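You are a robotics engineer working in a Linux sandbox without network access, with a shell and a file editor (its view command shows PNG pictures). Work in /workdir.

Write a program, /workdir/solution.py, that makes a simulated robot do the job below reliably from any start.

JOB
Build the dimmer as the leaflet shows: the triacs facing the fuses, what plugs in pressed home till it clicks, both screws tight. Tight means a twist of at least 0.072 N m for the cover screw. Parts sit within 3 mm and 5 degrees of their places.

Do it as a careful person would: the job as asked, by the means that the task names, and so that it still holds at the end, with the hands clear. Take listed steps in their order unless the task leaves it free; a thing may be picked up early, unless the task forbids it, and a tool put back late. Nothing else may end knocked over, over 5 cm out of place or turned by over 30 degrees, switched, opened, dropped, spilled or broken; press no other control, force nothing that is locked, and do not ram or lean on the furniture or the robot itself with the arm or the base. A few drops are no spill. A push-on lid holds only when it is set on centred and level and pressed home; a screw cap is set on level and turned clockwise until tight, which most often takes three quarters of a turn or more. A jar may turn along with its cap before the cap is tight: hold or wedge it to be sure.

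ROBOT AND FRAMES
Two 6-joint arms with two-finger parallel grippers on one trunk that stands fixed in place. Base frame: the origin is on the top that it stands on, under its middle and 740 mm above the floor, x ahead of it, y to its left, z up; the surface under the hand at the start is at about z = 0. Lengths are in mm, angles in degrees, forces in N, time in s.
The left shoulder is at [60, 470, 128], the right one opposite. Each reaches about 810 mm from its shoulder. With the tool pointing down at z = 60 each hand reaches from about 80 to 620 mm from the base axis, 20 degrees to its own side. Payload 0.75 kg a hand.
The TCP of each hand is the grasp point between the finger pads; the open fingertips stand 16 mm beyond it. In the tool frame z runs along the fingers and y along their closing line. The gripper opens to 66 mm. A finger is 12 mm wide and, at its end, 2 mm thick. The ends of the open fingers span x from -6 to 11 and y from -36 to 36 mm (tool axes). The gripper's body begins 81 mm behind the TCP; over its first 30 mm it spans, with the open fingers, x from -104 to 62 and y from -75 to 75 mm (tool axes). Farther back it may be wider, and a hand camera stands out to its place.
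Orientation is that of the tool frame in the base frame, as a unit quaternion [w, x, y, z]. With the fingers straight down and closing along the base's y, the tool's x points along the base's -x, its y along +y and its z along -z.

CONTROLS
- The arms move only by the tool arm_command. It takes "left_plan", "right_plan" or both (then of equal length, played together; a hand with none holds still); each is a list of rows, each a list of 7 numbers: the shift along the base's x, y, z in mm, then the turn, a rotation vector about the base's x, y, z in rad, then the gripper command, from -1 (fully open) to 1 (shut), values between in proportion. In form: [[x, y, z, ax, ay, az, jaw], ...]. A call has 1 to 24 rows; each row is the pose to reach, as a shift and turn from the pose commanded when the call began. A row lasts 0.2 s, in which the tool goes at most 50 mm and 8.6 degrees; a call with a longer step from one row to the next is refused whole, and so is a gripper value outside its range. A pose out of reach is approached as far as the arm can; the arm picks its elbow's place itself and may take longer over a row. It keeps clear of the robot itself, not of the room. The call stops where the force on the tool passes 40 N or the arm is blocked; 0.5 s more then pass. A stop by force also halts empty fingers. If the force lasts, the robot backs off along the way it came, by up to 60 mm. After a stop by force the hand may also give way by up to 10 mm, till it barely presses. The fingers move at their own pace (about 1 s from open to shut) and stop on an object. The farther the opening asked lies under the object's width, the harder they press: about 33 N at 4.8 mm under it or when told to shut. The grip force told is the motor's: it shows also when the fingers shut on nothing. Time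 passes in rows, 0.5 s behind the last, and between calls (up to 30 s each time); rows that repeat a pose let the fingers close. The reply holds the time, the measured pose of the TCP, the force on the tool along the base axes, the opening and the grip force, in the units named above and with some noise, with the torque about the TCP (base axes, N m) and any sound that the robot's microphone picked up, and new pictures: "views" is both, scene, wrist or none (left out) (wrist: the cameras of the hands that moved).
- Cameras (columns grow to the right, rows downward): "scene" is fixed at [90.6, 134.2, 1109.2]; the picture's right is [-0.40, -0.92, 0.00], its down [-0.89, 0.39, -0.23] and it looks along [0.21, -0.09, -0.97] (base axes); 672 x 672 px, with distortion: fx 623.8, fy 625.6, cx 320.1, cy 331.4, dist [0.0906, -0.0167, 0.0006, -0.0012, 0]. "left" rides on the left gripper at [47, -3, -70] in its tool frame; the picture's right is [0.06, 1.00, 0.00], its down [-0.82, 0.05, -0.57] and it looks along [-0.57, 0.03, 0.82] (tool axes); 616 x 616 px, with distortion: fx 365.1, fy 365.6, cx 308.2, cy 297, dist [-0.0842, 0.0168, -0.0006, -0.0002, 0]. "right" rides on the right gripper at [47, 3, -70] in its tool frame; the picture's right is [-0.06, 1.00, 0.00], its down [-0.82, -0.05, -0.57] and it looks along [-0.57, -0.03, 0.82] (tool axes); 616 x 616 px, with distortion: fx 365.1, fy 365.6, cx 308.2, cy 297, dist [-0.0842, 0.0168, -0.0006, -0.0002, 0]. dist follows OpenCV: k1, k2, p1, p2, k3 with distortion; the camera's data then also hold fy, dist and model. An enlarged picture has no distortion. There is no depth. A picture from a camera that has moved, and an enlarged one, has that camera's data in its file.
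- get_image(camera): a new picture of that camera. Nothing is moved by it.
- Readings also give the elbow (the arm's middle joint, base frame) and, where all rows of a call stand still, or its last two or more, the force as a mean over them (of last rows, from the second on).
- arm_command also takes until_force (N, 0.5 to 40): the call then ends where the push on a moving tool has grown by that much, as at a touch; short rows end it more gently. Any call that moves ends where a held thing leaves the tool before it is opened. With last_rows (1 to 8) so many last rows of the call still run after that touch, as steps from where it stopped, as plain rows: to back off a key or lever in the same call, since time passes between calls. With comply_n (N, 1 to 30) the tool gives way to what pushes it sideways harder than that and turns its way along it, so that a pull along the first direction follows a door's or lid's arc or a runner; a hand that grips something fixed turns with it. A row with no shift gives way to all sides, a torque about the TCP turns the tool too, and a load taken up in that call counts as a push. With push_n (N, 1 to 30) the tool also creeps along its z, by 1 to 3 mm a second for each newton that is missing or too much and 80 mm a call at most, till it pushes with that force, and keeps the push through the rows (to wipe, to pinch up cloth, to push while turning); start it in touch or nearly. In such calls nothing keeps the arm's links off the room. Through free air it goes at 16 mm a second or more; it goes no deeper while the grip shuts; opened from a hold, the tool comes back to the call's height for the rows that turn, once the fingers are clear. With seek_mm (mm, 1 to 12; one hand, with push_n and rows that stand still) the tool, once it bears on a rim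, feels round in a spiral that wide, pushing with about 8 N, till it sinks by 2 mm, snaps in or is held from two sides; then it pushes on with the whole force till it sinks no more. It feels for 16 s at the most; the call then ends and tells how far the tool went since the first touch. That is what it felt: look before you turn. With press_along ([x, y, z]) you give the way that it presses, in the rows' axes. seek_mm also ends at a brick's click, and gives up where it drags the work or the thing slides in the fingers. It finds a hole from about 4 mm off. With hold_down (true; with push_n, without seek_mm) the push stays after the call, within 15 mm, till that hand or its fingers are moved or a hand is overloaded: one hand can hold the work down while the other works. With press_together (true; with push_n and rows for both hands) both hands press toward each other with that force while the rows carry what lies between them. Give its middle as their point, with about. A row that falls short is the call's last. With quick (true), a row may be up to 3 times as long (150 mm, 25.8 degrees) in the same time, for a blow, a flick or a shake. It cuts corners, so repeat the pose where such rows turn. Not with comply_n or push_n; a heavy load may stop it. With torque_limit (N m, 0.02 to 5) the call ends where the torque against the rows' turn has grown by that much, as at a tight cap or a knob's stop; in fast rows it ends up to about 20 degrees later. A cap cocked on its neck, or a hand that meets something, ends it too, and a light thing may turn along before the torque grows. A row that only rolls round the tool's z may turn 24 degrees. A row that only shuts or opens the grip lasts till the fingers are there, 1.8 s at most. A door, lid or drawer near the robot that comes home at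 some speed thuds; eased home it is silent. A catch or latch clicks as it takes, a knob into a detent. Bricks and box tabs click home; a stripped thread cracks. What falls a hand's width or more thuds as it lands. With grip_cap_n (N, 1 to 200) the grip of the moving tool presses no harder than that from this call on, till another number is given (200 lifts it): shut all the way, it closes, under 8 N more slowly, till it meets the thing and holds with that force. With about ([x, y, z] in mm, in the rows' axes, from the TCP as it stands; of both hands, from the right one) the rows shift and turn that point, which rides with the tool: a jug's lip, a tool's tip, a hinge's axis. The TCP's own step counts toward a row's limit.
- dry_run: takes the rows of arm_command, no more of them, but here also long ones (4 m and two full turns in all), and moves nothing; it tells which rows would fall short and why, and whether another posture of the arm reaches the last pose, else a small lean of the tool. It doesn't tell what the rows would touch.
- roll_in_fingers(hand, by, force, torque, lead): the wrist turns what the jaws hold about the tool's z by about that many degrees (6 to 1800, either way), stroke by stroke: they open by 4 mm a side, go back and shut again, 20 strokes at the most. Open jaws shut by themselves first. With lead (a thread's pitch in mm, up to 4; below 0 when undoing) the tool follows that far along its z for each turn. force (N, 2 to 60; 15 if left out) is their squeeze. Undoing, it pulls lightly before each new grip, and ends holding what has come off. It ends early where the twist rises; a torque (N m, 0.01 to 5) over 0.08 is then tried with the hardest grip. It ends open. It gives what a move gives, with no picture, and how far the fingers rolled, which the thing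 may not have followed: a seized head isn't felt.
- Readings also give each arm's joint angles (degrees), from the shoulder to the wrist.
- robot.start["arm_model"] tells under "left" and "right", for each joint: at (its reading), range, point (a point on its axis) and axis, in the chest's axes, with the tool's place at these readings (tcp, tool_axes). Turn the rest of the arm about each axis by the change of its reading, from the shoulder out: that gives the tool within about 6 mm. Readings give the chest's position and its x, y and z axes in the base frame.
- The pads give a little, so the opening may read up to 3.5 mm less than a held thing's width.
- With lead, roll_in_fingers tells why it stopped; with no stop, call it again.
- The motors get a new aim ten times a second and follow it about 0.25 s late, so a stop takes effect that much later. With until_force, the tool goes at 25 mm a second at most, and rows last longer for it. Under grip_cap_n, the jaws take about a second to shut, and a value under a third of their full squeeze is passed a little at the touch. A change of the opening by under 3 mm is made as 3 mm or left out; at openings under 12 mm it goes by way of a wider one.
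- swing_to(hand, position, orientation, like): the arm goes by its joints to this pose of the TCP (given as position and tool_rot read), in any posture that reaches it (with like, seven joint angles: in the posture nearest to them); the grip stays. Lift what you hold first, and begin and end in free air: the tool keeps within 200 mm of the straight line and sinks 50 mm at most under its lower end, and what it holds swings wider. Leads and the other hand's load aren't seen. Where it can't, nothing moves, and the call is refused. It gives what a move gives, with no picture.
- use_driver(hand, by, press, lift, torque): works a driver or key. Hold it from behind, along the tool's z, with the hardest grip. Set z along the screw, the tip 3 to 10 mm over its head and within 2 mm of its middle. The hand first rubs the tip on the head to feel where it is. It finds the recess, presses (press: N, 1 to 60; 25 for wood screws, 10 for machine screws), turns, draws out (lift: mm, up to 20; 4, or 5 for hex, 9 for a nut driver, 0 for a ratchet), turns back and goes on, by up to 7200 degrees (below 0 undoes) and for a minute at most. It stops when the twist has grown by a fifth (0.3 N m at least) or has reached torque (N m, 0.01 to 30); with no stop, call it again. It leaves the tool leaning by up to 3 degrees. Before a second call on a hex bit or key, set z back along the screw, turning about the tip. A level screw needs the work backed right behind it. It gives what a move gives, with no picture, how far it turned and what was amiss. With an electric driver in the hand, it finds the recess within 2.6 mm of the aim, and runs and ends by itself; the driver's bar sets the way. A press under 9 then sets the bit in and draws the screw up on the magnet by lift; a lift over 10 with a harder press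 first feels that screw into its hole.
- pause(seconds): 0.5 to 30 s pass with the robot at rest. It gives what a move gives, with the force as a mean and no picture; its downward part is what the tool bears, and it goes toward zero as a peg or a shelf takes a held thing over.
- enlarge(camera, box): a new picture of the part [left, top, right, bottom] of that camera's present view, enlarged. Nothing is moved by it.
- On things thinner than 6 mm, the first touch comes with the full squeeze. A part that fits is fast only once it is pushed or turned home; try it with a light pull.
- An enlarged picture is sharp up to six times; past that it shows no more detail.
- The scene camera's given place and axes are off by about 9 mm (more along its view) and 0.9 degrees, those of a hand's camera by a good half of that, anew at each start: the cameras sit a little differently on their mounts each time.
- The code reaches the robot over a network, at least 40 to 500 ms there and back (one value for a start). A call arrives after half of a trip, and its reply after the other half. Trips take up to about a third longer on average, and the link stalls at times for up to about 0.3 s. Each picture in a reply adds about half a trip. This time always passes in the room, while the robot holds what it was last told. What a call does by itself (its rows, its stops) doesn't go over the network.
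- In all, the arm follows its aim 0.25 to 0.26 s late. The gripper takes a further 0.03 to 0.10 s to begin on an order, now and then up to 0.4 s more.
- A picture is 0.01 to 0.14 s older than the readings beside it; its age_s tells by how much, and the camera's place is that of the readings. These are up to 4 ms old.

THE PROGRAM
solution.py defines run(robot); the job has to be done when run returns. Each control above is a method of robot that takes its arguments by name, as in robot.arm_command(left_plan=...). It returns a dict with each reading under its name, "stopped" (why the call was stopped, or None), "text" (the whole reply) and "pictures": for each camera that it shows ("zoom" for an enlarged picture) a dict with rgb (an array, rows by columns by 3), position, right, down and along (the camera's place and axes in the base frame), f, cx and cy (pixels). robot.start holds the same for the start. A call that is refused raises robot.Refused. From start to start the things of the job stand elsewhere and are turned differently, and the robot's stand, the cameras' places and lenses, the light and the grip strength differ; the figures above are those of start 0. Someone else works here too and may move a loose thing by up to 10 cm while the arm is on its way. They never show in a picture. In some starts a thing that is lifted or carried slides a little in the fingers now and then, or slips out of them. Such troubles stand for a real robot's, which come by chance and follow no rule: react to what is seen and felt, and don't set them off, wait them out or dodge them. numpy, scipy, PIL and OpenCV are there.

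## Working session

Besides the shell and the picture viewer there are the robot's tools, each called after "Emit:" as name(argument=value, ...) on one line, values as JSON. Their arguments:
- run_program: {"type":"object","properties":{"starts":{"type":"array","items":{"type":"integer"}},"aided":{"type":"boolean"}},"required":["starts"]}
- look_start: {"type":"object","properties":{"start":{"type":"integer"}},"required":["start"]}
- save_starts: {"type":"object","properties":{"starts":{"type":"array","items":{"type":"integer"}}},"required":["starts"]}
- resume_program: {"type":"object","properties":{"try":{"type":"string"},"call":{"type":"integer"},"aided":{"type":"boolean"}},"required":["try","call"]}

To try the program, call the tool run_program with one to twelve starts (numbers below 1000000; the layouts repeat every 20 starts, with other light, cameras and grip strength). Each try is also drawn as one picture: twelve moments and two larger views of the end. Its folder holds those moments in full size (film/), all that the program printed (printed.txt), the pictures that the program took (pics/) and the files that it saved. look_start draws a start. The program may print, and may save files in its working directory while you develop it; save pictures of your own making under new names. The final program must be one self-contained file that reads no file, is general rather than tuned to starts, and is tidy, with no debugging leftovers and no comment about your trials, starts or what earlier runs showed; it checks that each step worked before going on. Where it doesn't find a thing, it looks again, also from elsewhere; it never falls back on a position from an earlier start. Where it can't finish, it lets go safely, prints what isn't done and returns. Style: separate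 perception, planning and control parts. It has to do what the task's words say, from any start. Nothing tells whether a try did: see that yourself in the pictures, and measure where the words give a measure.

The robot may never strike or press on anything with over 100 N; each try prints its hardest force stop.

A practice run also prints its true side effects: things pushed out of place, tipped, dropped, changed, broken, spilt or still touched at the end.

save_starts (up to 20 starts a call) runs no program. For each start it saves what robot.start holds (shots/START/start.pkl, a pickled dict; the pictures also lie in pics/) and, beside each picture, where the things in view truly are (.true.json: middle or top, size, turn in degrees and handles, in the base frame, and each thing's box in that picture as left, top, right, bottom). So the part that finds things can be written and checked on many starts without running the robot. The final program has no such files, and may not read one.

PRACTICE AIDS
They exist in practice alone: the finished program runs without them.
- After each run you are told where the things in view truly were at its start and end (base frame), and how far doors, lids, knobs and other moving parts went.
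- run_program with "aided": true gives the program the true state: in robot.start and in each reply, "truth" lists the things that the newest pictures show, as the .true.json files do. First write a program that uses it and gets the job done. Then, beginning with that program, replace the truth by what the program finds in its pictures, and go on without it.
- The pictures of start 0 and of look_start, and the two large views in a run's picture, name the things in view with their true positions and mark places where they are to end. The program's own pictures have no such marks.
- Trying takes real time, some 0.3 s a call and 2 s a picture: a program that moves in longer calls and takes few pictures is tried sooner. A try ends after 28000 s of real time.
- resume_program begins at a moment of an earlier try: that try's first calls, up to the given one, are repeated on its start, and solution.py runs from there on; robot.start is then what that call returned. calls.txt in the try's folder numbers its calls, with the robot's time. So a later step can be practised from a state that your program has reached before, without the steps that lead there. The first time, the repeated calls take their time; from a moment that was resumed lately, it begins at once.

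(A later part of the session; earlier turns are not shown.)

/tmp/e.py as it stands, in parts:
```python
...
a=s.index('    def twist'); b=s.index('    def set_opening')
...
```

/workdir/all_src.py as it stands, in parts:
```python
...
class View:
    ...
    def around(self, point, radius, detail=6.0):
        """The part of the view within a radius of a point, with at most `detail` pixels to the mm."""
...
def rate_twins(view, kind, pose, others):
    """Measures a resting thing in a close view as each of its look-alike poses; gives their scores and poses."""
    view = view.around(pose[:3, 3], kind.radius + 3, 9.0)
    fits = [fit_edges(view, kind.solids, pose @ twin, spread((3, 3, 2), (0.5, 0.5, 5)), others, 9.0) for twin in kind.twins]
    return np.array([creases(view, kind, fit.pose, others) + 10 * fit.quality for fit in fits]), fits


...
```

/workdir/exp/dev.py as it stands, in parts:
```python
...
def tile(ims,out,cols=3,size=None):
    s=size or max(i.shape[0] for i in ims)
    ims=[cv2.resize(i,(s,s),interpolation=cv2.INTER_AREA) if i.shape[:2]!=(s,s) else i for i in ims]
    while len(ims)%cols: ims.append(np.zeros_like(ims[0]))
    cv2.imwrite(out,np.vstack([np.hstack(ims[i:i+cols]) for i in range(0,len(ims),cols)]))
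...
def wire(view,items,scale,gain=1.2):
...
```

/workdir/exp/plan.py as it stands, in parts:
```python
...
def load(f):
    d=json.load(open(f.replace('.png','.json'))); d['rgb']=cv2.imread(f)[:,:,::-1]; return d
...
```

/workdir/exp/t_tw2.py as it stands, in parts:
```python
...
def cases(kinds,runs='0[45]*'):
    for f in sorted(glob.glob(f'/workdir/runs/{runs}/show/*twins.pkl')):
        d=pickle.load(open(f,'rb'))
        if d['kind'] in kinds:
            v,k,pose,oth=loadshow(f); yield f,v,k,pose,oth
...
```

```bash
cd /workdir && cat src/l_skills.py src/n_job.py
```

```text
# ======================================================================================
# Control, part 3: picking up, setting down and fitting
# ======================================================================================

NEARBY = spread((6, 6, 0.8), (0.3, 0.3, 10))
NUDGES = ((0, 0, 0), (1.1, 0, 0), (-1.1, 0, 0), (0, 1.1, 0), (0, -1.1, 0), (2.2, 0, 0), (-2.2, 0, 0))


class Handler(Lookout):
    """The single steps of the work; each checks its result and raises Trouble if it went wrong."""

    def hover(self, arm, pose):
        """Brings the tool to rest at a pose in free air, from above."""
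        arm.approach(pose, via=self.way(arm, arm.solve(moved(pose, 7 * UP)))[:-1])

    def measure(self, view, thing):
        """Renews the pose of a resting thing from a close view, and gives it as this view has it."""
        others = self.world.scene(view, thing)
        fit = track_either(view, thing.kind, thing.pose, others, 10.0, 6.0, NEARBY)
        covered = coverage(balanced(view), thing.kind, fit.pose, others)
        P('  measure', thing.kind.name, round(fit.quality, 2), fit.count, round(covered, 2), tw(fit.pose @ inverse(thing.pose))[3:], fit.pose[:3, 3] - thing.pose[:3, 3]) #dev
        SHOW('measure', view, thing.kind, fit.pose, others) #dev
        if fit.quality < 0.3 or fit.quality + covered < 0.8:
            self.world.doubt(thing)
            raise Trouble(f"the {thing.kind.name} is not where it was")
        thing.pose = levelled(fit.pose, thing.pose)
        return fit.pose

    def tell_twins(self, arm, view, thing):
        """Settles by a close look which way round a thing lies."""
        close = arm.look_closely(view, thing.pose[:3, 3], thing.kind.radius + 4)
        scores, fits = rate_twins(close, thing.kind, thing.pose, self.world.scene(close, thing))
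        P('  twins', scores) #dev
        SHOW('twins', close, thing.kind, fits[scores.argmax()].pose, []) #dev
        thing.settled = np.ptp(np.sort(scores)[-2:]) > 15
        thing.pose = thing.pose @ thing.kind.twins[scores.argmax()]

    def measure_load(self, arm, view):
        """Renews the pose of the held thing in the hand."""
        thing = arm.load
        if thing.kind is SCREW:
            view = arm.look_closely(view, thing.pose[:3, 3], 14)
        others, basis = self.world.scene(view, thing), arm.pose @ shift(*PINCH)
        fit = track_held(view, thing.kind, thing.pose, others, basis)
        P('  held', thing.kind.name, round(fit.quality, 2), fit.count, tw(inverse(basis) @ fit.pose @ inverse(thing.pose) @ basis), arm.opening) #dev
        SHOW('held', view, thing.kind, fit.pose, others) #dev
        if (arm.opening < 1 or fit.quality < (0.22 if thing.kind in (DRIVER, CHOKE, TRIAC) else 0.35)
                or angle_between(fit.pose[:3, 2], thing.pose[:3, 2]) > (6 if thing.kind in LARGE else 18)):
            raise Trouble(f"the {thing.kind.name} is not in the hand as it should be")
        thing.pose = fit.pose

    def measure_carrier(self, view, carrier, reaches=(4, 20)):
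        """Renews the pose of the dimmer by one of its large parts, and gives that as this view has it."""
        others = self.world.scene(view, carrier)
        for reach in reaches:
            fit = track(view, carrier.kind, carrier.pose, others, reach, reach / 3, spread((3, 3, 1), (0.4, 0.4, 2)))
            P('  carrier', carrier.kind.name, round(fit.quality, 2), fit.count, tw(inverse(carrier.pose) @ fit.pose)) #dev
            SHOW('carrier', view, carrier.kind, fit.pose, others) #dev
            if fit.quality > 0.45:
                carrier.root.pose = levelled(fit.pose, carrier.pose) @ inverse(carrier.pose) @ carrier.root.pose
                return fit.pose
        raise Trouble(f"the {carrier.kind.name} is not where it was")

    def take(self, thing, move):
        """Grips a thing as planned, unless a close look shows that the plan has to be made anew."""
        arm, planned, tool = move.arm, thing.pose, thing.pose @ inverse(move.hold)
        depth = apply(planned, thing.kind.pinch)[2] + thing.kind.span(move.hold) / 2 - apply(tool, TIP_CORNERS)[:, 2].min()
        arm.set_opening(move.opening)
        self.hover(arm, moved(tool, (depth + 18) * UP))
        view = arm.look()
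        if thing.kind is SCREW:
            view = arm.look_closely(view, planned[:3, 3], 26)
        self.world.tried.append(tool)
        seen = self.measure(view, thing)
        if not thing.settled:
            self.tell_twins(arm, view, thing)
        if any(np.greater(gap(thing.pose, planned), (5, 20))):
            self.world.tried.pop()
            return False
        tool = moved(thing.pose, 0.6 * (seen - thing.pose)[:3, 3]) @ inverse(move.hold)
        arm.approach(moved(tool, (depth + 3) * UP), 1.1)
        arm.glide(tool, 4.0)
        P('  at grasp', tw(inverse(tool) @ arm.pose), arm.force) #dev
        arm.grip(0.0)
        P('  gripped', arm.opening, thing.kind.span(move.hold), arm.reply[arm.side + '_grasp_force']) #dev
        if not -3.6 < arm.opening - thing.kind.span(move.hold) < 2.0:
            raise Trouble(f"the fingers missed the {thing.kind.name}")
        arm.load, arm.taken = thing, (tool, thing.pose)
        thing.pose = tool @ move.hold
        thing.ride(arm)
        thing.local = moved(thing.local, (0, -apply(thing.local, thing.kind.pinch)[1], 0))
        return True

    def release(self, arm, carrier, pose, height=28):
        """Lets go of the load, which is then taken to lie at a pose on a carrier (None: the table)."""
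        arm.grip(arm.opening + 11)
        arm.load.carrier, arm.load.local, arm.load = carrier, pose, None
        arm.rise(height)

    def lower(self, arm, tool, start, proud):
        """Lowers the tool in stages from a height over a pose; says whether it got there."""
        for height in np.r_[np.arange(start - 5.0, 3.0, -8.0), -0.8]:
            arm.glide(moved(tool, height * UP), 2.0)
            P('  lowered', round(height, 1), arm.pose[:3, 3] - tool[:3, 3], arm.force) #dev
            if arm.pose[2, 3] - tool[2, 3] > (height + 3.3 if height > 0 else proud):
                return False
        return True

    def set_down(self, move):
        arm, thing = move.arm, move.arm.load
        self.hover(arm, moved(move.target @ inverse(thing.local), 14 * UP))
        self.measure_load(arm, arm.look())
        tool = move.target @ inverse(thing.local)
        arm.approach(moved(tool, 4 * UP), 1.6)
        if not self.lower(arm, tool, 4, 4):
            raise Trouble(f"something is in the way of the {thing.kind.name}")
        self.release(arm, None, move.target)
        thing.come_loose()

    def put_back(self, arm):
        """Lays the load down where it came from, feeling for the ground in case it has slid in the fingers."""
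        tool, pose = arm.taken
        self.hover(arm, moved(tool, 22 * UP))
        self.lower(arm, tool, 20, 0)
        self.release(arm, None, pose)

    def let_go(self, arm):
        """The last resort: lowers a load where it is until it bears on something, and opens."""
        if arm.load is not None:
            height = apply(arm.load.pose, arm.load.kind.corners)[:, 2].min()
            self.lower(arm, moved(arm.pose, -height * UP), height, 0)
            self.release(arm, None, arm.load.pose)

    def drag(self, holder, rider, move):
        """Draws the fuse holder along the table."""
        if self.take(holder, move):
            arm, way = move.arm, (move.target - holder.pose)[:3, 3] * (1, 1, 0)
            arm.glide(moved(arm.taken[0], way + 0.8 * UP), 3.0)
            rider.pose = moved(rider.pose, way)
            self.release(arm, None, moved(arm.taken[1], way))

    def press_home(self, arm, forces):
        """Presses harder and harder until something snaps in; says whether it did."""
        stuck = arm.pose
        for force in forces:
            if not arm.heard_click():
                arm.press(stuck, force)
                P('  pressed', force, arm.pose[:3, 3] - stuck[:3, 3], arm.force) #dev
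        arm.press(arm.pose, 0)
        return arm.heard_click()

    def push_home(self, arm, thing):
        """Presses on a thing's top with the shut fingertips until it snaps in."""
        tool = Planner(self.world, (arm,), thing).poke()
        arm.set_opening(0.0)
        self.hover(arm, moved(tool, 12 * UP))
        arm.approach(moved(tool, 6 * UP), 1.0)
        self.lower(arm, moved(tool, -1.5 * UP), 11, 0)
        self.press_home(arm, (16, 24, 30, 36))
        arm.set_opening(40.0)
        arm.rise(28)
        if not arm.heard_click():
            raise Trouble(f"the {thing.kind.name} does not click")

    def insert(self, move, seat, carrier):
        """Puts the load into its seat, trying a little aside where it catches on the rim, and presses it home."""
        arm, thing = move.arm, move.arm.load
        place = min((seat.pose @ alike for alike in thing.kind.symmetries),
                    key=lambda place: gap(carrier.pose @ place, move.target)[1])
        seen, tool = move.target @ inverse(place), move.target @ inverse(thing.local)
        if thing.kind is COVER:
            self.hover(arm, moved(tool, 76 * UP))
            self.measure_load(arm, arm.look())
            tool = move.target @ inverse(thing.local)
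            arm.approach(moved(tool, 72 * UP), 1.5)
            if not self.lower(arm, moved(tool, (seat.entry + 7) * UP), 40, 3):
                raise Trouble("the cover is caught on something")
        else:
            self.hover(arm, moved(tool, (seat.entry + 8) * UP))
        for nudge in NUDGES:
            view = arm.look()
            self.measure_load(arm, view)
            if thing.kind not in LARGE:
                seen = self.measure_carrier(view, carrier)
            tool = seen @ moved(place, nudge) @ inverse(thing.local)
            arm.approach(moved(tool, (seat.entry + 2.5) * UP), 0.65)
            arm.heard = ""
            down = self.lower(arm, tool, seat.entry, seat.proud)
            guided = arm.pose[2, 3] - tool[2, 3] < seat.entry - 0.6
            if self.press_home(arm, seat.forces if guided else ()) or down:
                break
            arm.rise(max(tool[2, 3] + seat.entry + 8 - arm.pose[2, 3], 8))
        else:
            raise Trouble(f"the {thing.kind.name} does not go in")
        self.release(arm, carrier, place)
        try:
            if not seat.clicks:
                self.check_seated(arm, thing)
            elif not arm.heard_click():
                self.push_home(arm, thing)
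        except Trouble:
            thing.come_loose()
            raise

    def check_seated(self, arm, thing):
        """Looks whether a thing that was just let go sits as it should."""
        large = thing.kind in LARGE
        for look in (arm.look, lambda: self.look_at(arm, thing.pose[:3, 3], 260 if large else 170)):
            view = look()
            expected = thing.pose if large else self.measure_carrier(view, thing.carrier) @ thing.local
            if thing.kind is SCREW:
                view = arm.look_closely(view, expected[:3, 3], 14)
            pose = seated(view, thing.kind, expected, self.world.scene(view, thing))
            if pose is not None:
                thing.pose = levelled(pose, thing.pose) if large else thing.pose
                return
        raise Trouble(f"the {thing.kind.name} does not sit right")


# ======================================================================================
# The job
# ======================================================================================

TRIES = 8


class Builder(Fitter):
    """Goes through the leaflet step by step, and starts a step afresh where it goes wrong."""

    def __init__(self, robot):
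        super().__init__(robot)
        self.seats = leaflet()

    def steps(self):
        """What is to be done, in order: words for it, the action and what it is done to."""
        steps = [("find the parts", self.survey)]
        for seat in self.seats:
            steps.append((f"fit the {seat.kind.name}", self.fill, seat))
        screws = [seat for seat in self.seats if seat.kind is SCREW]
        knobs = sum(seat.kind is KNOB for seat in self.seats)
        steps[-knobs:-knobs] = [*(("run the screw down", self.screw_in, seat) for seat in screws),
                                *(("tighten the screw", self.screw_tight, seat) for seat in screws),
                                ("put the screwdriver back", self.return_driver)]
        return steps

    def survey(self):
        self.world.things = [self.find_base()]
        self.left.calibration.sightings.clear()
        self.calibrate(self.left, self.world.things[0], 7)
        self.world.take_stock(self.sweep(), unusual=False)
        if any(map(self.world.missing, STOCK)):
            self.world.take_stock(self.sweep(95))

    def last_place(self):
        return (self.handled or self.world.topmost()).pose[:3, 3]

    def engage(self, arm):
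        """Clears the table for one arm; says whether that arm was ready to work."""
        self.park(arm.partner)
        if len(arm.calibration.sightings) >= 3:
            return True
        self.calibrate(arm, (self.world.loose(BOARD) or [self.world.topmost()])[0], 6)
        return False

    def choose(self, seat, goal):
        """The thing to go into a seat and the next move for it, or else a move for the holder that it lies on."""
        if not self.world.loose(seat.kind):
            self.park(self.right)
        things = sorted(self.search(seat.kind, self.last_place()),
                        key=lambda thing: (thing is not self.handled, round(tilt(thing.kind, thing.pose, goal) / 45)))
        for thing in things:
            move = Planner(self.world, (self.left, self.right), thing).next_move(seat, goal)
            if move:
                return thing, thing, move
        for thing, holder in itertools.product(things, self.world.all_of(HOLDER)):
            move = gap(thing.pose, holder.pose)[0] < 35 and Planner(self.world, (self.left,), thing).drag(holder, seat, goal)
            if move:
                return thing, holder, move
        self.handled = things[0]
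        self.world.doubt(things[0])
        raise Trouble(f"there is no way to take the {seat.kind.name}")

    def fill(self, seat):
        """Brings a thing into a seat, setting it down on the way where it has to be turned or handed on."""
        carrier = self.world.all_of(seat.carrier)[0]
        for _ in range(12):
            self.handled, thing, move = self.choose(seat, carrier.pose @ seat.pose)
            arm = move.arm
            P('MOVE', arm.side, thing.kind.name, thing.pose[:3, 3], 'cost', round(move.cost), 'lean', round(lean_of(thing.pose @ inverse(move.hold))), round(lean_of(move.target @ inverse(move.hold))), move.final or move.target[:3, 3]) #dev
            if not self.engage(arm):
                continue
            if thing.kind is HOLDER:
                self.drag(thing, self.handled, move)
                continue
            if move.final and thing.kind in LARGE:
                place = inverse(carrier.pose) @ move.target
                self.hover(arm, moved(move.target @ inverse(move.hold), 50 * UP))
                move = move._replace(target=self.measure_carrier(arm.look(), carrier) @ place)
            if self.take(thing, move):
                arm.rise(20)
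                if move.final:
                    self.insert(move, seat, carrier)
                    seat.thing = thing
                    return
                self.set_down(move)
        raise Trouble(f"the {seat.kind.name} does not get to its seat")

    def screw_in(self, seat):
        self.handled = seat.thing
        self.run_down(seat.thing)

    def screw_tight(self, seat):
        if self.left.load is None:
            self.take_driver(self.last_place())
        self.tighten(seat.thing)

    def return_driver(self):
        """Lays the screwdriver down, and sees that it lies where it did."""
        for _ in range(3):
            if self.left.load is not None:
                self.put_back(self.left)
            self.world.take_stock(self.views_of([self.driver_home[:2, 3]]))
            pose = self.search(DRIVER, self.last_place())[0].pose
            P('  driver lies', gap(pose, self.driver_home)[0], angle_between(pose[:3, 2], self.driver_home[:3, 2])) #dev
            if gap(pose, self.driver_home)[0] < 35 and angle_between(pose[:3, 2], self.driver_home[:3, 2]) < 20:
                return
            self.take_driver(self.last_place())
        raise Trouble("the screwdriver is not back in its place")

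    def free(self, arm):
        """Gets a hand clear and empty."""
        if arm.load is None:
            arm.grip(max(arm.wanted_opening, arm.opening + 8))
        if arm.pose[2, 3] < 200:
            arm.rise(35)
        if arm.load is not None and arm.opening < 1:
            P('  dropped', arm.load.kind.name) #dev
            self.world.things.remove(arm.load)
            arm.load.ride(None)
            arm.load = None
        if arm.load is not None:
            self.put_back(arm)
        arm.set_opening(WIDEST)

    def recover(self):
        """After trouble: empties the hands, then looks again at the dimmer and at where the work was."""
        self.free(self.right)
        self.free(self.left)
        self.park(self.right)
        if len(self.left.calibration.sightings) >= 3:
            dimmer = self.world.topmost()
            views = self.views_of([self.last_place()[:2], dimmer.pose[:2, 3]])
            for view in views[1:]:
                with contextlib.suppress(Trouble):
                    self.measure_carrier(view, dimmer, (8, 100))
            self.world.take_stock(views)

    def attempt(self, words, action, *arguments):
        """Does one step; says whether it got done."""
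        self.world.tried.clear()
        for tries in range(TRIES):
            try:
                if tries:
                    self.recover()
                action(*arguments)
                return True
            except Trouble as trouble:
                print(f"Could not {words} yet: {trouble}.")
                P('TROUBLE', words, trouble) #dev
        return False

    def build(self):
        steps = self.steps()
        while steps and self.attempt(*steps[0]):
            steps.pop(0)
        for arm in (self.right, self.left):
            for action in (self.free, self.let_go, self.park):
                with contextlib.suppress(Trouble):
                    action(arm)
        print("Not done: " + ", ".join(words for words, *_ in steps) + "." if steps else "The dimmer is built.")


def run(robot):
    Builder(robot).build()
```

```bash
cd /workdir && cat src/j_arm.py src/m_screws.py; cat exp/harness.py exp/go.py
```

```text
# ======================================================================================
# Control, part 1: one arm with its gripper and hand camera
# ======================================================================================

FRICTION = np.array([0.2, 0.72, 0.42, 0.3, 0.2, 0.25])
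STIFFNESS = np.array([75.0, 300.0, 300.0, 95.0, 125.0, 40.0])


class Arm:
    """Works in true joint angles and poses: the readings, corrected by the calibration.

    FRICTION (degrees) is how far each joint trails its command, STIFFNESS (N m per rad) how it yields to load.
    """

    def __init__(self, robot, side):
        self.robot, self.side = robot, side
        self.jaw, self.heard, self.partner = -1.0, "", None
        self.load, self.taken = None, None
        self.bias = np.zeros(3)
        self.note(robot.start)
        self.aim = turned(self.read, aligning(self.read[:3, 2], -UP), self.read[:3, 3])
        self.calibration = Calibration(side, inverse(self.read) @ View(robot.start["pictures"][side]).pose)

    @property
    def offsets(self):
        return self.calibration.offsets

    def fixtures(self):
        """The parts of the robot that this arm must keep off: the camera's post, both feet and the other arm, parked."""
        solids = [rod(26, 0, 1000, BLACK), *(rod(radius, 0, 26, BLACK, *middle) for middle, radius in FEET),
                  *(rod(62, 0, 200, BLACK, x, y) for x, y, _ in SHOULDERS.values())]
        other = [SHOULDERS[self.partner.side], forward(self.partner.side, PARKED)[:3, 3]]
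        return solids + [Solid(np.vstack([rod(110, 0, 1000, BLACK, x, y).points for x, y, _ in other]))]

    def reach(self, pose):
        """Joint angles for a pose of the tool, or None if they aren't well within the arm's range."""
        joints = backward(self.side, pose)
        return joints if joints is not None and allowed(joints - self.offsets) else None

    def clear_of_post(self, joints):
        """Whether the forearm keeps off the scene camera's post."""
        _, elbow, wrist, _ = links(self.side, joints)
        return np.linalg.norm(np.linspace(elbow[:2, 3], wrist[:2, 3], 12), axis=1).min() > 75

    def permitted(self, joints, probe):
        """Whether the robot, going by its readings, will let the arm come so near the post and its own foot."""
        points = apply(forward(self.side, joints - self.offsets), probe.points) - SHOULDERS[self.side] * (1, 1, 0)
        return self.clear_of_post(joints) and bool((np.hypot(*points[:, :2].T) > np.where(points[:, 2] < 80, 118, 80)).all())

    def note(self, reply):
        w, x, y, z = reply[self.side + "_tool_rot"]
        self.read = frame(Rotation.from_quat([x, y, z, w]).as_matrix(), reply[self.side + "_position"] + self.bias)
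        self.opening, self.reply = reply[self.side + "_opening"], reply
        self.force = np.array(reply.get(self.side + "_mean force", reply[self.side + "_wrist_force"]))
        self.heard += reply["text"]

    def heard_click(self):
        """Whether something has snapped in, and not popped out again."""
        return max(self.heard.rfind("snap"), self.heard.rfind("click")) > self.heard.rfind("pop")

    @property
    def joints(self):
        return backward(self.side, self.read) + self.offsets

    @property
    def pose(self):
        return forward(self.side, self.joints)

    @property
    def camera(self):
        return self.calibration.camera(self.joints - self.offsets)

    def play(self, rows, **options):
        """Runs through joint angles, one set a row."""
        poses = [forward(self.side, joints - self.offsets) for joints in rows]
        calls = math.ceil(len(poses) / 20)
        for part in np.array_split(np.array(poses), calls):
            plan = [[*map(float, pose[:3, 3] - self.aim[:3, 3]), *map(float, to_twist(pose @ inverse(self.aim))[3:]),
                     self.jaw] for pose in part]
            try:
                self.note(self.robot.arm_command(**{self.side + "_plan": plan}, **options))
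            except self.robot.Refused as refusal:
                raise Trouble(f"a move was refused: {refusal}") from refusal
            self.aim = part[-1]
            if self.reply["stopped"] or "out of reach" in self.reply["text"] or gap(self.aim, self.read)[0] > 35:
                self.aim = self.read
                raise Trouble(self.reply["stopped"] or "the arm fell short")

    @property
    def aimed(self):
        return backward(self.side, self.aim) + self.offsets

    def paced(self, waypoints, speed=1.0):
        """Rows along straight legs in joint space, each eased in and out."""
        rows = []
        for a, b in zip(waypoints, waypoints[1:]):
            poses = [forward(self.side, a + (b - a) * share) for share in np.linspace(0, 1, 9)]
            steps = np.array([gap(p, q) for p, q in zip(poses, poses[1:])]) / (42.0, 7.6)
            length = max(8 * steps.max(), np.abs(b - a).max() / 10.0) / speed
            if length > 0.02:
                pace = np.ones(math.ceil(length + 1))
                pace[[0, -1]] = 0.5
                rows += [a + (b - a) * share for share in np.cumsum(pace) / pace.sum()]
        return rows

    def travel(self, waypoints, speed=1.0):
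        rows = self.paced([self.aimed, *waypoints], speed)
        if rows:
            self.play(rows)

    def solve(self, pose):
        joints = backward(self.side, pose)
        if joints is None:
            raise Trouble("out of reach")
        return joints

    def sinking(self, pose):
        """The way each joint turns as the tool goes down through a pose."""
        return np.clip((self.solve(moved(pose, -UP)) - self.solve(pose)) / 0.004, -1.0, 1.0)

    def approach(self, pose, tolerance=None, via=(), point=(0, 0, 0)):
        """Comes down slowly onto a pose, with the slack of every joint taken up on the same side.

        So approached, the arm trails its command by a repeatable amount, which each pass takes into the aim.
        """
        goal = self.solve(pose)
        start = self.solve(moved(pose, 7 * UP)) - 2.6 * FRICTION * np.sign(self.sinking(pose) + 0.5)
        ramp = [start + (goal - start) * share for share in (0.0, 0.2, 0.42, 0.62, 0.8, 0.92, 0.98, 1.0)]
        for gain in (1.0,) if tolerance is None else (0.6, 0.5, 0.4, 0.3):
            self.play(self.paced([self.aimed, *via, start]) + ramp)
            miss = apply(self.pose, point) - apply(pose, point)
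            self.aim, via = blend(self.aim, self.read, gain if norm(miss) < 2.0 else 1.0), ()
            P('    app', miss, self.joints - goal) #dev
            if tolerance is None or norm(miss * (1, 1, 0.4)) < tolerance:
                break

    def glide(self, pose, step=3.0):
        """Goes straight to a pose at a given number of mm a row."""
        start = forward(self.side, self.aimed)
        distance, angle = gap(start, pose)
        count = math.ceil(max(distance / step, angle / 4.0)) + 1
        shares = np.minimum(np.arange(1, count + 1) / (count - 0.6), 1.0)
        self.play([self.solve(blend(start, pose, share)) for share in shares])

    def rise(self, height):
        """Goes straight up after coming down, the slack of the joints taken up first."""
        pose = forward(self.side, self.aimed)
        slack = -1.6 * FRICTION * self.sinking(pose)
        heights = [h for h in (0, 1, 3, 7, 13, 21, 31, 43, 57, 72, 88) if h < height] + [height] * 2
        rows = [backward(self.side, moved(pose, h * UP)) for h in heights]
        self.play([joints + slack for joints in rows if joints is not None])

    def press(self, pose, force):
        """Leans on whatever holds the tool at a pose, straight down with a force in N."""
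        joints = self.solve(pose)
        lever = jacobian(self.side, joints)[2] * math.degrees(1e-3)
        start, goal = self.aimed, joints - np.degrees(force * lever / STIFFNESS)
        self.play([start + (goal - start) * share for share in (0.25, 0.5, 0.75, 1.0, 1.0, 1.0)])

    def roll(self, degrees, axis, step=22.0):
        """Turns the tool about the z axis of a pose that is given in its own frame."""
        start, count = forward(self.side, self.aimed) @ axis, math.ceil(abs(degrees) / step)
        self.play([self.solve(start @ rot_z(degrees * k / count) @ inverse(axis)) for k in range(1, count + 1)])

    def twist(self, degrees, axis, torque):
        """Rolls in small steps until something holds against a torque in N m; says whether it did."""
        felt = 0.0
        while degrees > 0 and felt < torque:
            step = 8.0 if felt < torque / 3 else 3.0
            self.roll(step, axis, 4.0)
            degrees, felt = degrees - step, self.reply[self.side + "_moment"][2]
            P('    twist', degrees, felt, self.force, apply(self.pose, axis[:3, 3])) #dev
        return felt >= torque

    def unwind(self, axis):
        """Rolls back until nothing holds against the roll any more."""
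        for _ in range(8):
            if self.reply[self.side + "_moment"][2] > 0.02:
                self.roll(-2.5, axis)
                P('    unwind', self.reply[self.side + "_moment"][2]) #dev

    def set_opening(self, opening):
        """Chooses the opening that the fingers take during the next move."""
        self.jaw = float(np.clip(1 - 2 * opening / WIDEST, -1.0, 1.0))

    @property
    def wanted_opening(self):
        return (1 - self.jaw) * WIDEST / 2

    def grip(self, opening):
        self.set_opening(opening)
        self.play([self.aimed] * 2)

    def view(self, picture):
        view = View(picture)
        self.read = view.pose @ inverse(self.calibration.told)
        view.pose, view.fingers = self.camera, [(finger_shape(self.opening), self.pose)]
        return view

    def look(self):
        """A picture at rest; it also tells how the readings differ from the place that is stated for the camera."""
        self.play([self.aimed], views="wrist")
        read, view = self.read, self.view(self.reply["pictures"][self.side])
        self.bias = self.bias + self.read[:3, 3] - read[:3, 3]
        return view

    def look_closely(self, view, point, radius):
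        """An enlarged picture of the surroundings of a point, which must show in the present view."""
        half = float(np.clip(radius * view.scale(point), view.size[0] / 12, view.size[0] / 2 - 1))
        x, y = map(float, np.clip(view.project(point), half, view.size - half))
        reply = self.robot.enlarge(camera=self.side, box=[x - half, y - half, x + half, y + half])
        return self.view(reply["pictures"]["zoom"])



# ======================================================================================
# Control, part 4: the cover screws and the screwdriver
# ======================================================================================

FINGER_STROKES, FINGER_STROKE, DRIVER_STROKE = 8, 300.0, 200.0
TIGHT = 0.28
TIP_UNSEEN = np.array([-1.8, 0.0, 2.5])
SCREW_IN_FINGERS = shift(3.0, 0.0, 16.0)


class Fitter(Handler):
    """Runs the screws down with the fingers, then tightens them with the screwdriver."""

    driver_home = handled = None

    def over_screw(self, screw, point, roll, lean=0.0):
        """A frame at a point on a screw's axis, its z down and rolled so far from the way the arm faces."""
        place = apply(screw.pose, point)
        return moved(posture("left", place, lean, 0, -roll), place)

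    def driver_at(self, screw, point):
        """The pose of the tool that has the screwdriver's tip at a point over a screw; it leans only to reach."""
        to_tool = inverse(self.spindle(self.left))
        for lean in range(9):
            joints = backward("left", self.over_screw(screw, SCREW_TOP + 30 * UP, 0, lean) @ to_tool)
            if joints is not None and joints[2] > 34:
                return self.over_screw(screw, SCREW_TOP + point, -DRIVER_STROKE / 2, lean) @ to_tool
        raise Trouble("the screw is too far away for the screwdriver")

    def run_down(self, screw):
        """Turns a standing screw in by its head, the fingertips just clear of the cover."""
        arm, cover = self.left, screw.carrier
        screw.local = shift(*screw.local[:2, 3], COVER_HEIGHT)
        arm.set_opening(19.0)
        self.hover(arm, self.over_screw(screw, 16 * UP, -FINGER_STROKE / 2) @ inverse(SCREW_IN_FINGERS))
        for stroke in range(FINGER_STROKES):
            self.measure_carrier(arm.look(), cover)
            height = 0.7 + max(0.0, 3.0 - 0.6 * stroke)
            arm.approach(self.over_screw(screw, height * UP, -FINGER_STROKE / 2) @ inverse(SCREW_IN_FINGERS), 1.2)
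            arm.grip(0.0)
            P('  stroke', stroke, arm.opening, apply(inverse(arm.pose), screw.pose[:3, 3])) #dev
            if not 6.0 < arm.opening < 10.5:
                raise Trouble("the fingers missed the screw's head")
            arm.roll(FINGER_STROKE, SCREW_IN_FINGERS)
            P('     end', arm.opening, apply(inverse(arm.pose), screw.pose[:3, 3]), arm.reply['left_moment'][2], arm.force) #dev
            arm.grip(19.0)
            arm.rise(10)
            arm.roll(-FINGER_STROKE, SCREW_IN_FINGERS)

    def swivel(self, arm, end, spot):
        """Sets the screwdriver's tip on a spot and lowers the tool to a pose, so that it turns between the fingers."""
        start = moved(end, spot + UP - apply(end @ arm.load.local, DRIVER_TIP))
        self.hover(arm, moved(start, 8 * UP))
        a, b = apply(start, PINCH) - spot, apply(end, PINCH) - spot
        shares = np.r_[np.linspace(0, 0.9, 12), 0.95, 0.98, 1, 1]
        arc = [np.interp(share, (0, 1), (norm(a) - 1, norm(b))) * unit(a + (b - a) * share) - a for share in shares]
        arm.play([arm.solve(moved(start, offset)) for offset in (4 * UP, *arc)])
        P('  swivelled', arm.pose[:3, 3] - end[:3, 3], arm.force, arm.opening) #dev

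    def take_driver(self, near):
        """Picks the screwdriver up and turns it to lie along the fingers."""
        arm = self.left
        for _ in range(3):
            self.handled = driver = self.search(DRIVER, near)[0]
            if self.take(driver, Planner(self.world, (arm,), driver).driver_grasp(driver.pose)):
                break
        else:
            raise Trouble("the screwdriver does not lie still")
        if self.driver_home is None:
            self.driver_home = arm.taken[1]
        arm.rise(20)
        end, length = Planner(self.world, (arm,), driver).swivel()
        if end is None:
            raise Trouble("no room to turn the screwdriver")
        self.swivel(arm, end, apply(end, PINCH + length * UP))
        driver.local = shift(*PINCH + length * UP) @ rot_y(180) @ shift(*-DRIVER_TIP)
        arm.rise(30)
        self.measure_load(arm, arm.look())

    def spindle(self, arm):
        """The screwdriver's tip in the tool's frame, its z in line with the wrist: a roll about that spares the arm."""
        tip = apply(arm.load.local, DRIVER_TIP) + TIP_UNSEEN
        if angle_between(arm.load.local[:3, 2], -UP) > 9:
            raise Trouble("the screwdriver is askew in the fingers")
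        return shift(*tip) @ aligning(UP, tip + HAND_LENGTH * UP)

    def tighten(self, screw):
        """Turns a screw with the screwdriver until it holds against the turn."""
        arm = self.left
        for nudge in 2 * NUDGES[:5]:
            self.hover(arm, self.driver_at(screw, 22 * UP))
            view = arm.look()
            self.measure_load(arm, view)
            self.measure_carrier(view, screw.carrier)
            spindle, tool = self.spindle(arm), self.driver_at(screw, nudge)
            arm.approach(moved(tool, 6 * UP), 0.8, point=spindle[:3, 3])
            arm.glide(moved(tool, -13 * UP), 1.5)
            P('  driver in', spindle[:3, 3], apply(arm.pose, spindle[:3, 3]) - apply(screw.pose, SCREW_TOP), arm.force, arm.joints) #dev
            tight = arm.twist(DRIVER_STROKE, spindle, TIGHT)
            P('  twisted', tight, apply(arm.pose, spindle[:3, 3]) - apply(screw.pose, SCREW_TOP), arm.force, arm.reply['left_moment'], arm.joints) #dev
            arm.unwind(spindle)
            arm.rise(24)
            P('  out', arm.force, arm.reply['left_moment']) #dev
            if tight:
                return
        raise Trouble("the screw does not get tight")

    def put_back(self, arm):
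        """As for other things; the screwdriver goes to where it first lay, its tip touching first."""
        if arm.load.kind is not DRIVER:
            return super().put_back(arm)
        move = Planner(self.world, (arm,), arm.load).driver_grasp(self.driver_home)
        self.swivel(arm, moved(move.target @ inverse(move.hold), -UP), apply(move.target, DRIVER_TIP))
        return self.release(arm, None, move.target, 45)

# ---- dev harness ----
import pickle,time,traceback,os,sys,io,json
np.set_printoptions(precision=2,suppress=True,linewidth=170)
_log=open('log.txt','w')
CFG=json.load(open('/workdir/cfg.json'))
_clock=[0.0,0,0]
def P(*a): print('[%d|%.0f]'%(_clock[1],_clock[0]),*a,file=_log,flush=True)
def tw(T):
    t=to_twist(T); return np.r_[t[:3],np.degrees(t[3:])]
def pack(v):
    return dict(rgb=cv2.imencode('.png',v.rgb)[1],focal=v.focal,centre=v.centre,dist=v.dist,pose=v.pose,fingers=[(f[1],2*abs(f[0][0].points[0,1])) for f in v.fingers])
KINDS={k.name:k for k in STOCK}
_shapes={id(k.solids):k.name for k in STOCK}
def SHOW(tag,view,kind,pose,others):
    os.makedirs('show',exist_ok=True); _clock[2]+=1
    pickle.dump(dict(view=pack(view),kind=kind.name,pose=pose,others=[(_shapes[id(s)],p) for s,p in others if id(s) in _shapes]),open('show/%04d_%03d_%s.pkl'%(_clock[1],_clock[2],tag),'wb'))
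class Spy:
    def __init__(s,robot): s._r=robot; s.start=robot.start; s.Refused=robot.Refused
    def __getattr__(s,name):
        def call(**kw):
            _clock[1]+=1; r=getattr(s._r,name)(**kw); _clock[0]=r.get('clock',_clock[0])
            extra=[l for l in r['text'].split('\n') if l and not l.startswith(('left_','right_','clock','chest','left joints allow','right joints allow'))]
            if extra and name not in('get_image','enlarge'): P(name,'|'.join(extra)[:400])
            return r
        return call
class _Pk(pickle.Pickler):
    def persistent_id(s,o):
        if isinstance(o,Kind): return ('kind',o.name)
        if isinstance(o,Spy): return ('robot',)
        if isinstance(o,type) and o.__name__ in globals() and globals()[o.__name__] is o and o.__name__ not in('Rotation',): return ('class',o.__name__)
def save_state(B):
    for a in (B.left,B.right): a.reply={k:v for k,v in a.reply.items() if k!='pictures'}; a.heard=a.heard[-200:]
    _Pk(open('ck_%d.pkl'%_clock[1],'wb'),2).dump(B); P('CHECKPOINT',_clock[1])
def load_state(f,robot):
    class U(pickle.Unpickler):
        def persistent_load(s,p): return KINDS[p[1]] if p[0]=='kind' else robot if p[0]=='robot' else globals()[p[1]]
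    _clock[1]=int(f.split('ck_')[1][:-4]); B=U(open(f,'rb')).load()
    new=leaflet()
    for a in (B.left,B.right): a.__dict__.setdefault('taken',None); a.__dict__.setdefault('bias',np.zeros(3))
    for k in ('mirages','tried'): B.world.__dict__.setdefault(k,[])
    B.__dict__.setdefault('handled',None)
    for a,b in zip(new,B.seats): a.thing=b.thing
    B.seats=new
    return B
def begin(robot):
    robot=Spy(robot); cfg=CFG
    if cfg.get('ck'): return load_state('/workdir/runs/'+cfg['ck'],robot),cfg
    return Builder(robot),cfg
import resource
_steps,_attempt=Builder.steps,Builder.attempt
def steps(self): return [(f'{i} {s[0]}',*s[1:]) for i,s in enumerate(_steps(self)) if not CFG.get('seats') or i in CFG['seats']]
def attempt(self,words,*a):
    P('STEP',words); r=_attempt(self,words,*a)
    if r: save_state(self)
    return r
Builder.steps,Builder.attempt=steps,attempt
def run(robot):
    try: begin(robot)[0].build()
    except Exception: P(traceback.format_exc())
    P('END rss',resource.getrusage(0).ru_maxrss//1024,'cpu',round(time.process_time()))
```

```bash
cd /workdir && cat exp/t_tw2.py /tmp/t8.py /tmp/t10.py /tmp/t11.py; cat exp/t_dry.py exp/why.py
```

```text
from dev import *
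import dev,time
def cases(kinds,runs='0[45]*'):
    for f in sorted(glob.glob(f'/workdir/runs/{runs}/show/*twins.pkl')):
        d=pickle.load(open(f,'rb'))
        if d['kind'] in kinds:
            v,k,pose,oth=loadshow(f); yield f,v,k,pose,oth
if __name__=='__main__':
    ims=[]
    for p in ('0231*twins','0256*twins','0288*twins'):
        v,k,pose,oth=loadshow(showfiles('052_start122',p)[0])
        sc,fits=rate_twins(v,k,pose,oth); print(sc,[(round(f.quality,2),f.count,(f.pose[:3,3]-pose[:3,3])) for f in fits])
        z=v.around(pose[:3,3],k.radius+3,9.0)
        for f in fits: ims.append(wire(z,[(k.solids,f.pose)],500/z.size.max()))
    tile(ims,'/tmp/a.png',3,500)
    import collections; print(collections.Counter(k.name for f,v,k,p,o in cases(KINDS)))
from t_tw2 import *
import re,collections
ms=collections.defaultdict(list); ims=[]
for f,v,k,pose,oth in cases(KINDS):
    if re.search('122/show/0(271|347|304)',f): continue
    right=1 if re.search('122/show/0(231|256|288)|102/show/0261',f) else 0
    sc,fits=rate_twins(v,k,pose,v.fingers); m=round(float(sc[right]-np.delete(sc,right).max()),1)
    ms[k.name,abs(pose[2,2])>0.9].append((m,f[23:26]+f[-19:-14]))
    if m<8 or (m<20 and abs(pose[2,2])>0.9):
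        z=v.around(pose[:3,3],k.radius+2,20); im=cv2.resize(np.clip(z.rgb[:,:,::-1]*1.5,0,255).astype(np.uint8),(300,300))
        for e in k.solids[0].points:
            if e[2]<k.solids[0].points[:,2].min()+.1: cv2.circle(im,tuple((z.project(apply(fits[right].pose,e))*300/z.size).astype(int)),2,(255,0,255),-1)
        cv2.putText(im,f'{m} {ms[k.name,abs(pose[2,2])>0.9][-1][1]}',(3,15),0,.5,(0,255,255)); ims.append(im)
for k,v in ms.items(): print(k,len(v),sorted(v)[:6])
tile(ims[:20],'/tmp/a.png',5,300)
from t_tw2 import *
import re,collections
def patchiness(view,kind,pose,others,cap):
    grid=np.stack(np.meshgrid(*(np.arange(0,n,2.0) for n in view.size)),-1)
    tones=sample(view.tones(0.7),grid).reshape(-1,3)
    groups=np.unique(cast(view.pose[:3,3],view.rays(grid),[(kind.solids,pose),*others])[1].round(),axis=0,return_inverse=True)[1]
    return sum(np.minimum(np.linalg.norm(tones[groups==g]-np.median(tones[groups==g],axis=0),axis=1)**2,cap).sum() for g in np.unique(groups))*(2/view.scale(pose[:3,3]))**2/cap
ms=collections.defaultdict(list); data=[]
for f,v,k,pose,oth in cases(KINDS):
    if re.search('122/show/0(271|347|304)',f): continue
    right=1 if re.search('122/show/0(231|256|288)|102/show/0261',f) else 0
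    view=v.around(pose[:3,3],k.radius+3,9.0); oth=v.fingers
    fits=[fit_edges(view,k.solids,pose@t,spread((3,3,2),(0.5,0.5,5)),oth,9.0) for t in k.twins]
    cr=np.array([creases(view,k,x.pose,oth) for x in fits]); q=np.array([x.quality for x in fits])
    pa={cap:np.array([patchiness(view,k,x.pose,oth,cap) for x in fits]) for cap in (0.1,0.4,1.0)}
    data.append((f[23:26]+f[-19:-14],k.name,abs(pose[2,2])>0.9,right,cr,q,pa))
pickle.dump(data,open('/tmp/tw2.pkl','wb'))
import pickle,numpy as np,collections
data=pickle.load(open('/tmp/tw2.pkl','rb'))
for name,fn in [('q',lambda cr,q,pa:100*q),('p.1',lambda cr,q,pa:-pa[0.1]),('p.4',lambda cr,q,pa:-pa[0.4]),('p1',lambda cr,q,pa:-pa[1.0]),('cr',lambda cr,q,pa:cr),('cr+p',lambda cr,q,pa:cr-2*pa[0.4])]:
    ms=collections.defaultdict(list)
    for f,k,up,right,cr,q,pa in data:
        sc=fn(cr,q,pa); ms[k[:3],bool(up)].append(round(float(sc[right]-np.delete(sc,right).max())))
    print(name,{k:(sorted(v)[:4],int(np.median(v))) for k,v in ms.items()})
# kinematic dry run of the whole job from a survey checkpoint:  t_dry.py SEEDS run...
from dev import *
import dev,time,traceback
def first_ck(run):
    ck=sorted(glob.glob(glob.glob(f'/workdir/runs/{run}')[0]+'/ck_*.pkl'),key=lambda f:int(f.split('ck_')[1][:-4]))
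    return ck[0].split('runs/')[1]
rng=np.random.default_rng(0)
def play(a,rows,**k):
    prev=a.aim
    for r in rows:
        p=forward(a.side,r-a.offsets); d,an=gap(prev,p); z=angle_between(prev[:3,2],p[:3,2])
        if d>50 or (an>8.6 and not(z<0.5 and an<24)): print('   LONG ROW',round(d),round(an,1),round(z,1),traceback.extract_stack()[-2].name)
        q=r-a.offsets
        if (q<(-175,-104,20,-175,-105,-175)).any() or (q>(175,70,178,175,126,175)).any(): print('   LIMIT',q,traceback.extract_stack()[-2].name)
        prev=p
    a.aim=a.read=p; a.rows=getattr(a,'rows',0)+len(rows)
    a.opening=max(a.wanted_opening,getattr(a,'stop',0))
    a.reply={'left_moment':[0,0,0.0],'left_grasp_force':0,'right_grasp_force':0}
Arm.play=play; Arm.look=lambda a:None; Arm.look_closely=lambda *a:None; Arm.twist=lambda a,d,ax,t:(a.roll(d/2,ax,4.0),True)[1]; Arm.heard_click=lambda a:True
def measure(s,v,t): return t.pose
Handler.measure=measure; Handler.measure_load=lambda *a:None; Handler.measure_carrier=lambda s,v,c,*a:c.pose
Handler.tell_twins=lambda *a:True; Handler.check_seated=lambda *a:None
dev.balanced=lambda v:v; World.take_stock=lambda *a,**k:None
def calibrate(s,arm,thing,count):
    arm.calibration.sightings=[0]*3; arm.calibration.offsets=rng.normal(0,1,6)*OFFSET_SPREAD*0.7; s.look_at(arm,thing.pose[:3,3],320)
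Lookout.calibrate=calibrate
_take=Handler.take
def take(s,thing,move):
    move.arm.stop=thing.kind.span(move.hold)-1; return _take(s,thing,move)
Handler.take=take
_rd=Fitter.run_down
def rd(s,screw): s.left.stop=8; _rd(s,screw); s.left.stop=0
Fitter.run_down=rd
_route=dev.route; FAILS=[]
def route_(arm,terrain,probe,start,goal):
    t=time.time()
    try: r=_route(arm,terrain,probe,start,goal)
    except Trouble:
        print('   NO WAY',arm.side,arm.load and arm.load.kind.name,[f.name for f in traceback.extract_stack()[-5:-2]],start,goal,forward(arm.side,start)[:3,3],forward(arm.side,goal)[:3,3])
        return [goal]
    if time.time()-t>2: print('   slow route %.1f'%(time.time()-t))
    return r
dev.route=route_
def shake(B):
    W=B.world
    for th in rng.permutation(np.array(W.things,object)):
        if th.kind in (BASE,HOLDER,BLOCK,FUSE) or rng.random()<0.4: continue
        T=Terrain(W,B.left,th)
        for k in range(30):
            p=moved(turned(th.pose,rot_z(rng.uniform(-1,1)*(20 if th.kind.radius>50 else 180)),th.pose[:3,3]),(*rng.uniform(-70,70,2),0))
            if T.under(apply(p,th.kind.skin),3).max()<0.5: th.pose=p; break
def dry(run,seed):
    global rng
    rng=np.random.default_rng(seed); B=loadck(first_ck(run))
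    if seed: shake(B)
    n=[0]; _ch=B.choose
    def choose(*a):
        r=_ch(*a); n[0]+=1
        if VERB: print('  ',r[2].arm.side,r[1].kind.name,r[1].pose[:2,3].round(),round(r[2].cost),r[2].final or r[2].target[:2,3].round())
        return r
    B.choose=choose; t=time.time()
    for i,(w,act,*args) in enumerate(B.steps()):
        if i==0 or (i==20 and B.driver_home is None): continue
        B.world.tried.clear()
        try: act(*args)
        except Trouble as e:
            print('  ',i,w,'TROUBLE',e,B.handled and B.handled.pose[:3,3])
            if args and args[0].thing is None:
                seat=args[0]; th=(B.world.loose(seat.kind) or [Thing(seat.kind,np.eye(4))])[0]
                if B.left.load: th=B.left.load
                if th not in B.world.things: B.world.things.append(th)
                th.carrier=B.world.all_of(seat.carrier)[0]; th.local=seat.pose; seat.thing=th; B.left.load=None
    print(run,seed,'moves',n[0],'rows',B.left.rows,getattr(B.right,'rows',0),'%.0fs'%(time.time()-t),flush=True)
VERB='v' in sys.argv
if __name__=='__main__':
    for run in sys.argv[2:]:
        for seed in map(int,sys.argv[1].split(',')) if run!='v' else (): dry(run,seed)
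from dev import *
import dev, collections
def cks(run):
    d=glob.glob(f'/workdir/runs/{run}')[0]
    return [f.split('runs/')[1] for f in sorted(glob.glob(d+'/ck_*.pkl'),key=lambda f:int(f.split('ck_')[1][:-4]))]
def reason(pl,arm,tool,opening,*left_out):
    j=backward(arm.side,tool)
    if j is None: return 'far'
    q=j-arm.offsets
    if not allowed(q): return 'joint%s'%np.where((q<=LOWEST)|(q>=HIGHEST))[0]
    T,pr=pl.terrain(arm,*left_out),pl.probe(opening)
    if T.clearance(pr,tool)<=0: return 'terrain'
    if arm.reach(moved(tool,45*UP)) is None: return 'above'
    if T.clearance(pr,tool,2)<=-100: return 'tall'
    if not arm.permitted(j,pr): return 'permit'
    return 'ok'
def mapimg(B,arm=None):
    T=Terrain(B.world,arm or B.left); h=T.layers[0]; s=B.world.strange_heights()
    im=cv2.applyColorMap(np.uint8(np.clip(np.sqrt(h)*22,0,255)),cv2.COLORMAP_VIRIDIS); im[s>0]=im[s>0]*0.6+np.array([0,0,100])
    im=np.ascontiguousarray(im[::-1,::-1])
    for t in B.world.things:
        if t.carrier is None:
            p=(GRID_SIZE-1-(t.pose[:2,3]-GRID_CORNER)).astype(int); cv2.putText(im,t.kind.name[:5],(p[1]+6,p[0]),0,0.4,(255,255,255),1)
    return im[100:850,100:1100]
```

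```bash
cd /workdir && cat > /tmp/t12.py <<'E'
from t_tw2 import *
import re
data=pickle.load(open('/tmp/tw2.pkl','rb'))
rows=[(round(float((cr-2*pa[0.4])[right]-np.delete(cr-2*pa[0.4],right).max())),f,cr.round(),q.round(2),pa[0.4].round()) for f,k,up,right,cr,q,pa in data if k=='triac' and up]
rows.sort(key=lambda r:r[0])
for r in rows[:8]: print(r)
print(len(rows))
bad={r[1] for r in rows[:4]}
ims=[]
for f,v,k,pose,oth in cases(['triac']):
    if f[23:26]+f[-19:-14] in bad:
        print(f)
        sc,fits=rate_twins(v,k,pose,v.fingers)
        z=v.around(pose[:3,3],k.radius+3,9.0)
        ims.append(cv2.resize(np.clip(z.rgb[:,:,::-1]*1.8,0,255).astype(np.uint8),(400,400)))
        for x in fits: ims.append(wire(z,[(k.solids,x.pose)],400/z.size.max()))
tile(ims,'/tmp/a.png',3,400)
E
./py /tmp/t12.py
```

```text
(-152, '108/0509', array([238., 274.]), array([0.38, 0.59]), array([652., 594.]))
(-122, '105/0363', array([296., 287.]), array([0.36, 0.57]), array([730., 665.]))
(97, '115/0321', array([218., 200.]), array([0.57, 0.39]), array([627., 667.]))
(110, '102/0403', array([283., 280.]), array([0.55, 0.37]), array([639., 693.]))
(110, '117/0463', array([195., 159.]), array([0.6 , 0.38]), array([460., 497.]))
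(115, '102/0446', array([282., 278.]), array([0.57, 0.4 ]), array([626., 681.]))
(121, '115/0384', array([218., 178.]), array([0.58, 0.39]), array([609., 650.]))
(132, '119/0404', array([262., 229.]), array([0.61, 0.4 ]), array([504., 553.]))
32
/workdir/runs/050_start102/show/0403_063_twins.pkl
/workdir/runs/050_start105/show/0363_057_twins.pkl
/workdir/runs/050_start108/show/0509_074_twins.pkl
/workdir/runs/052_start115/show/0321_054_twins.pkl
```

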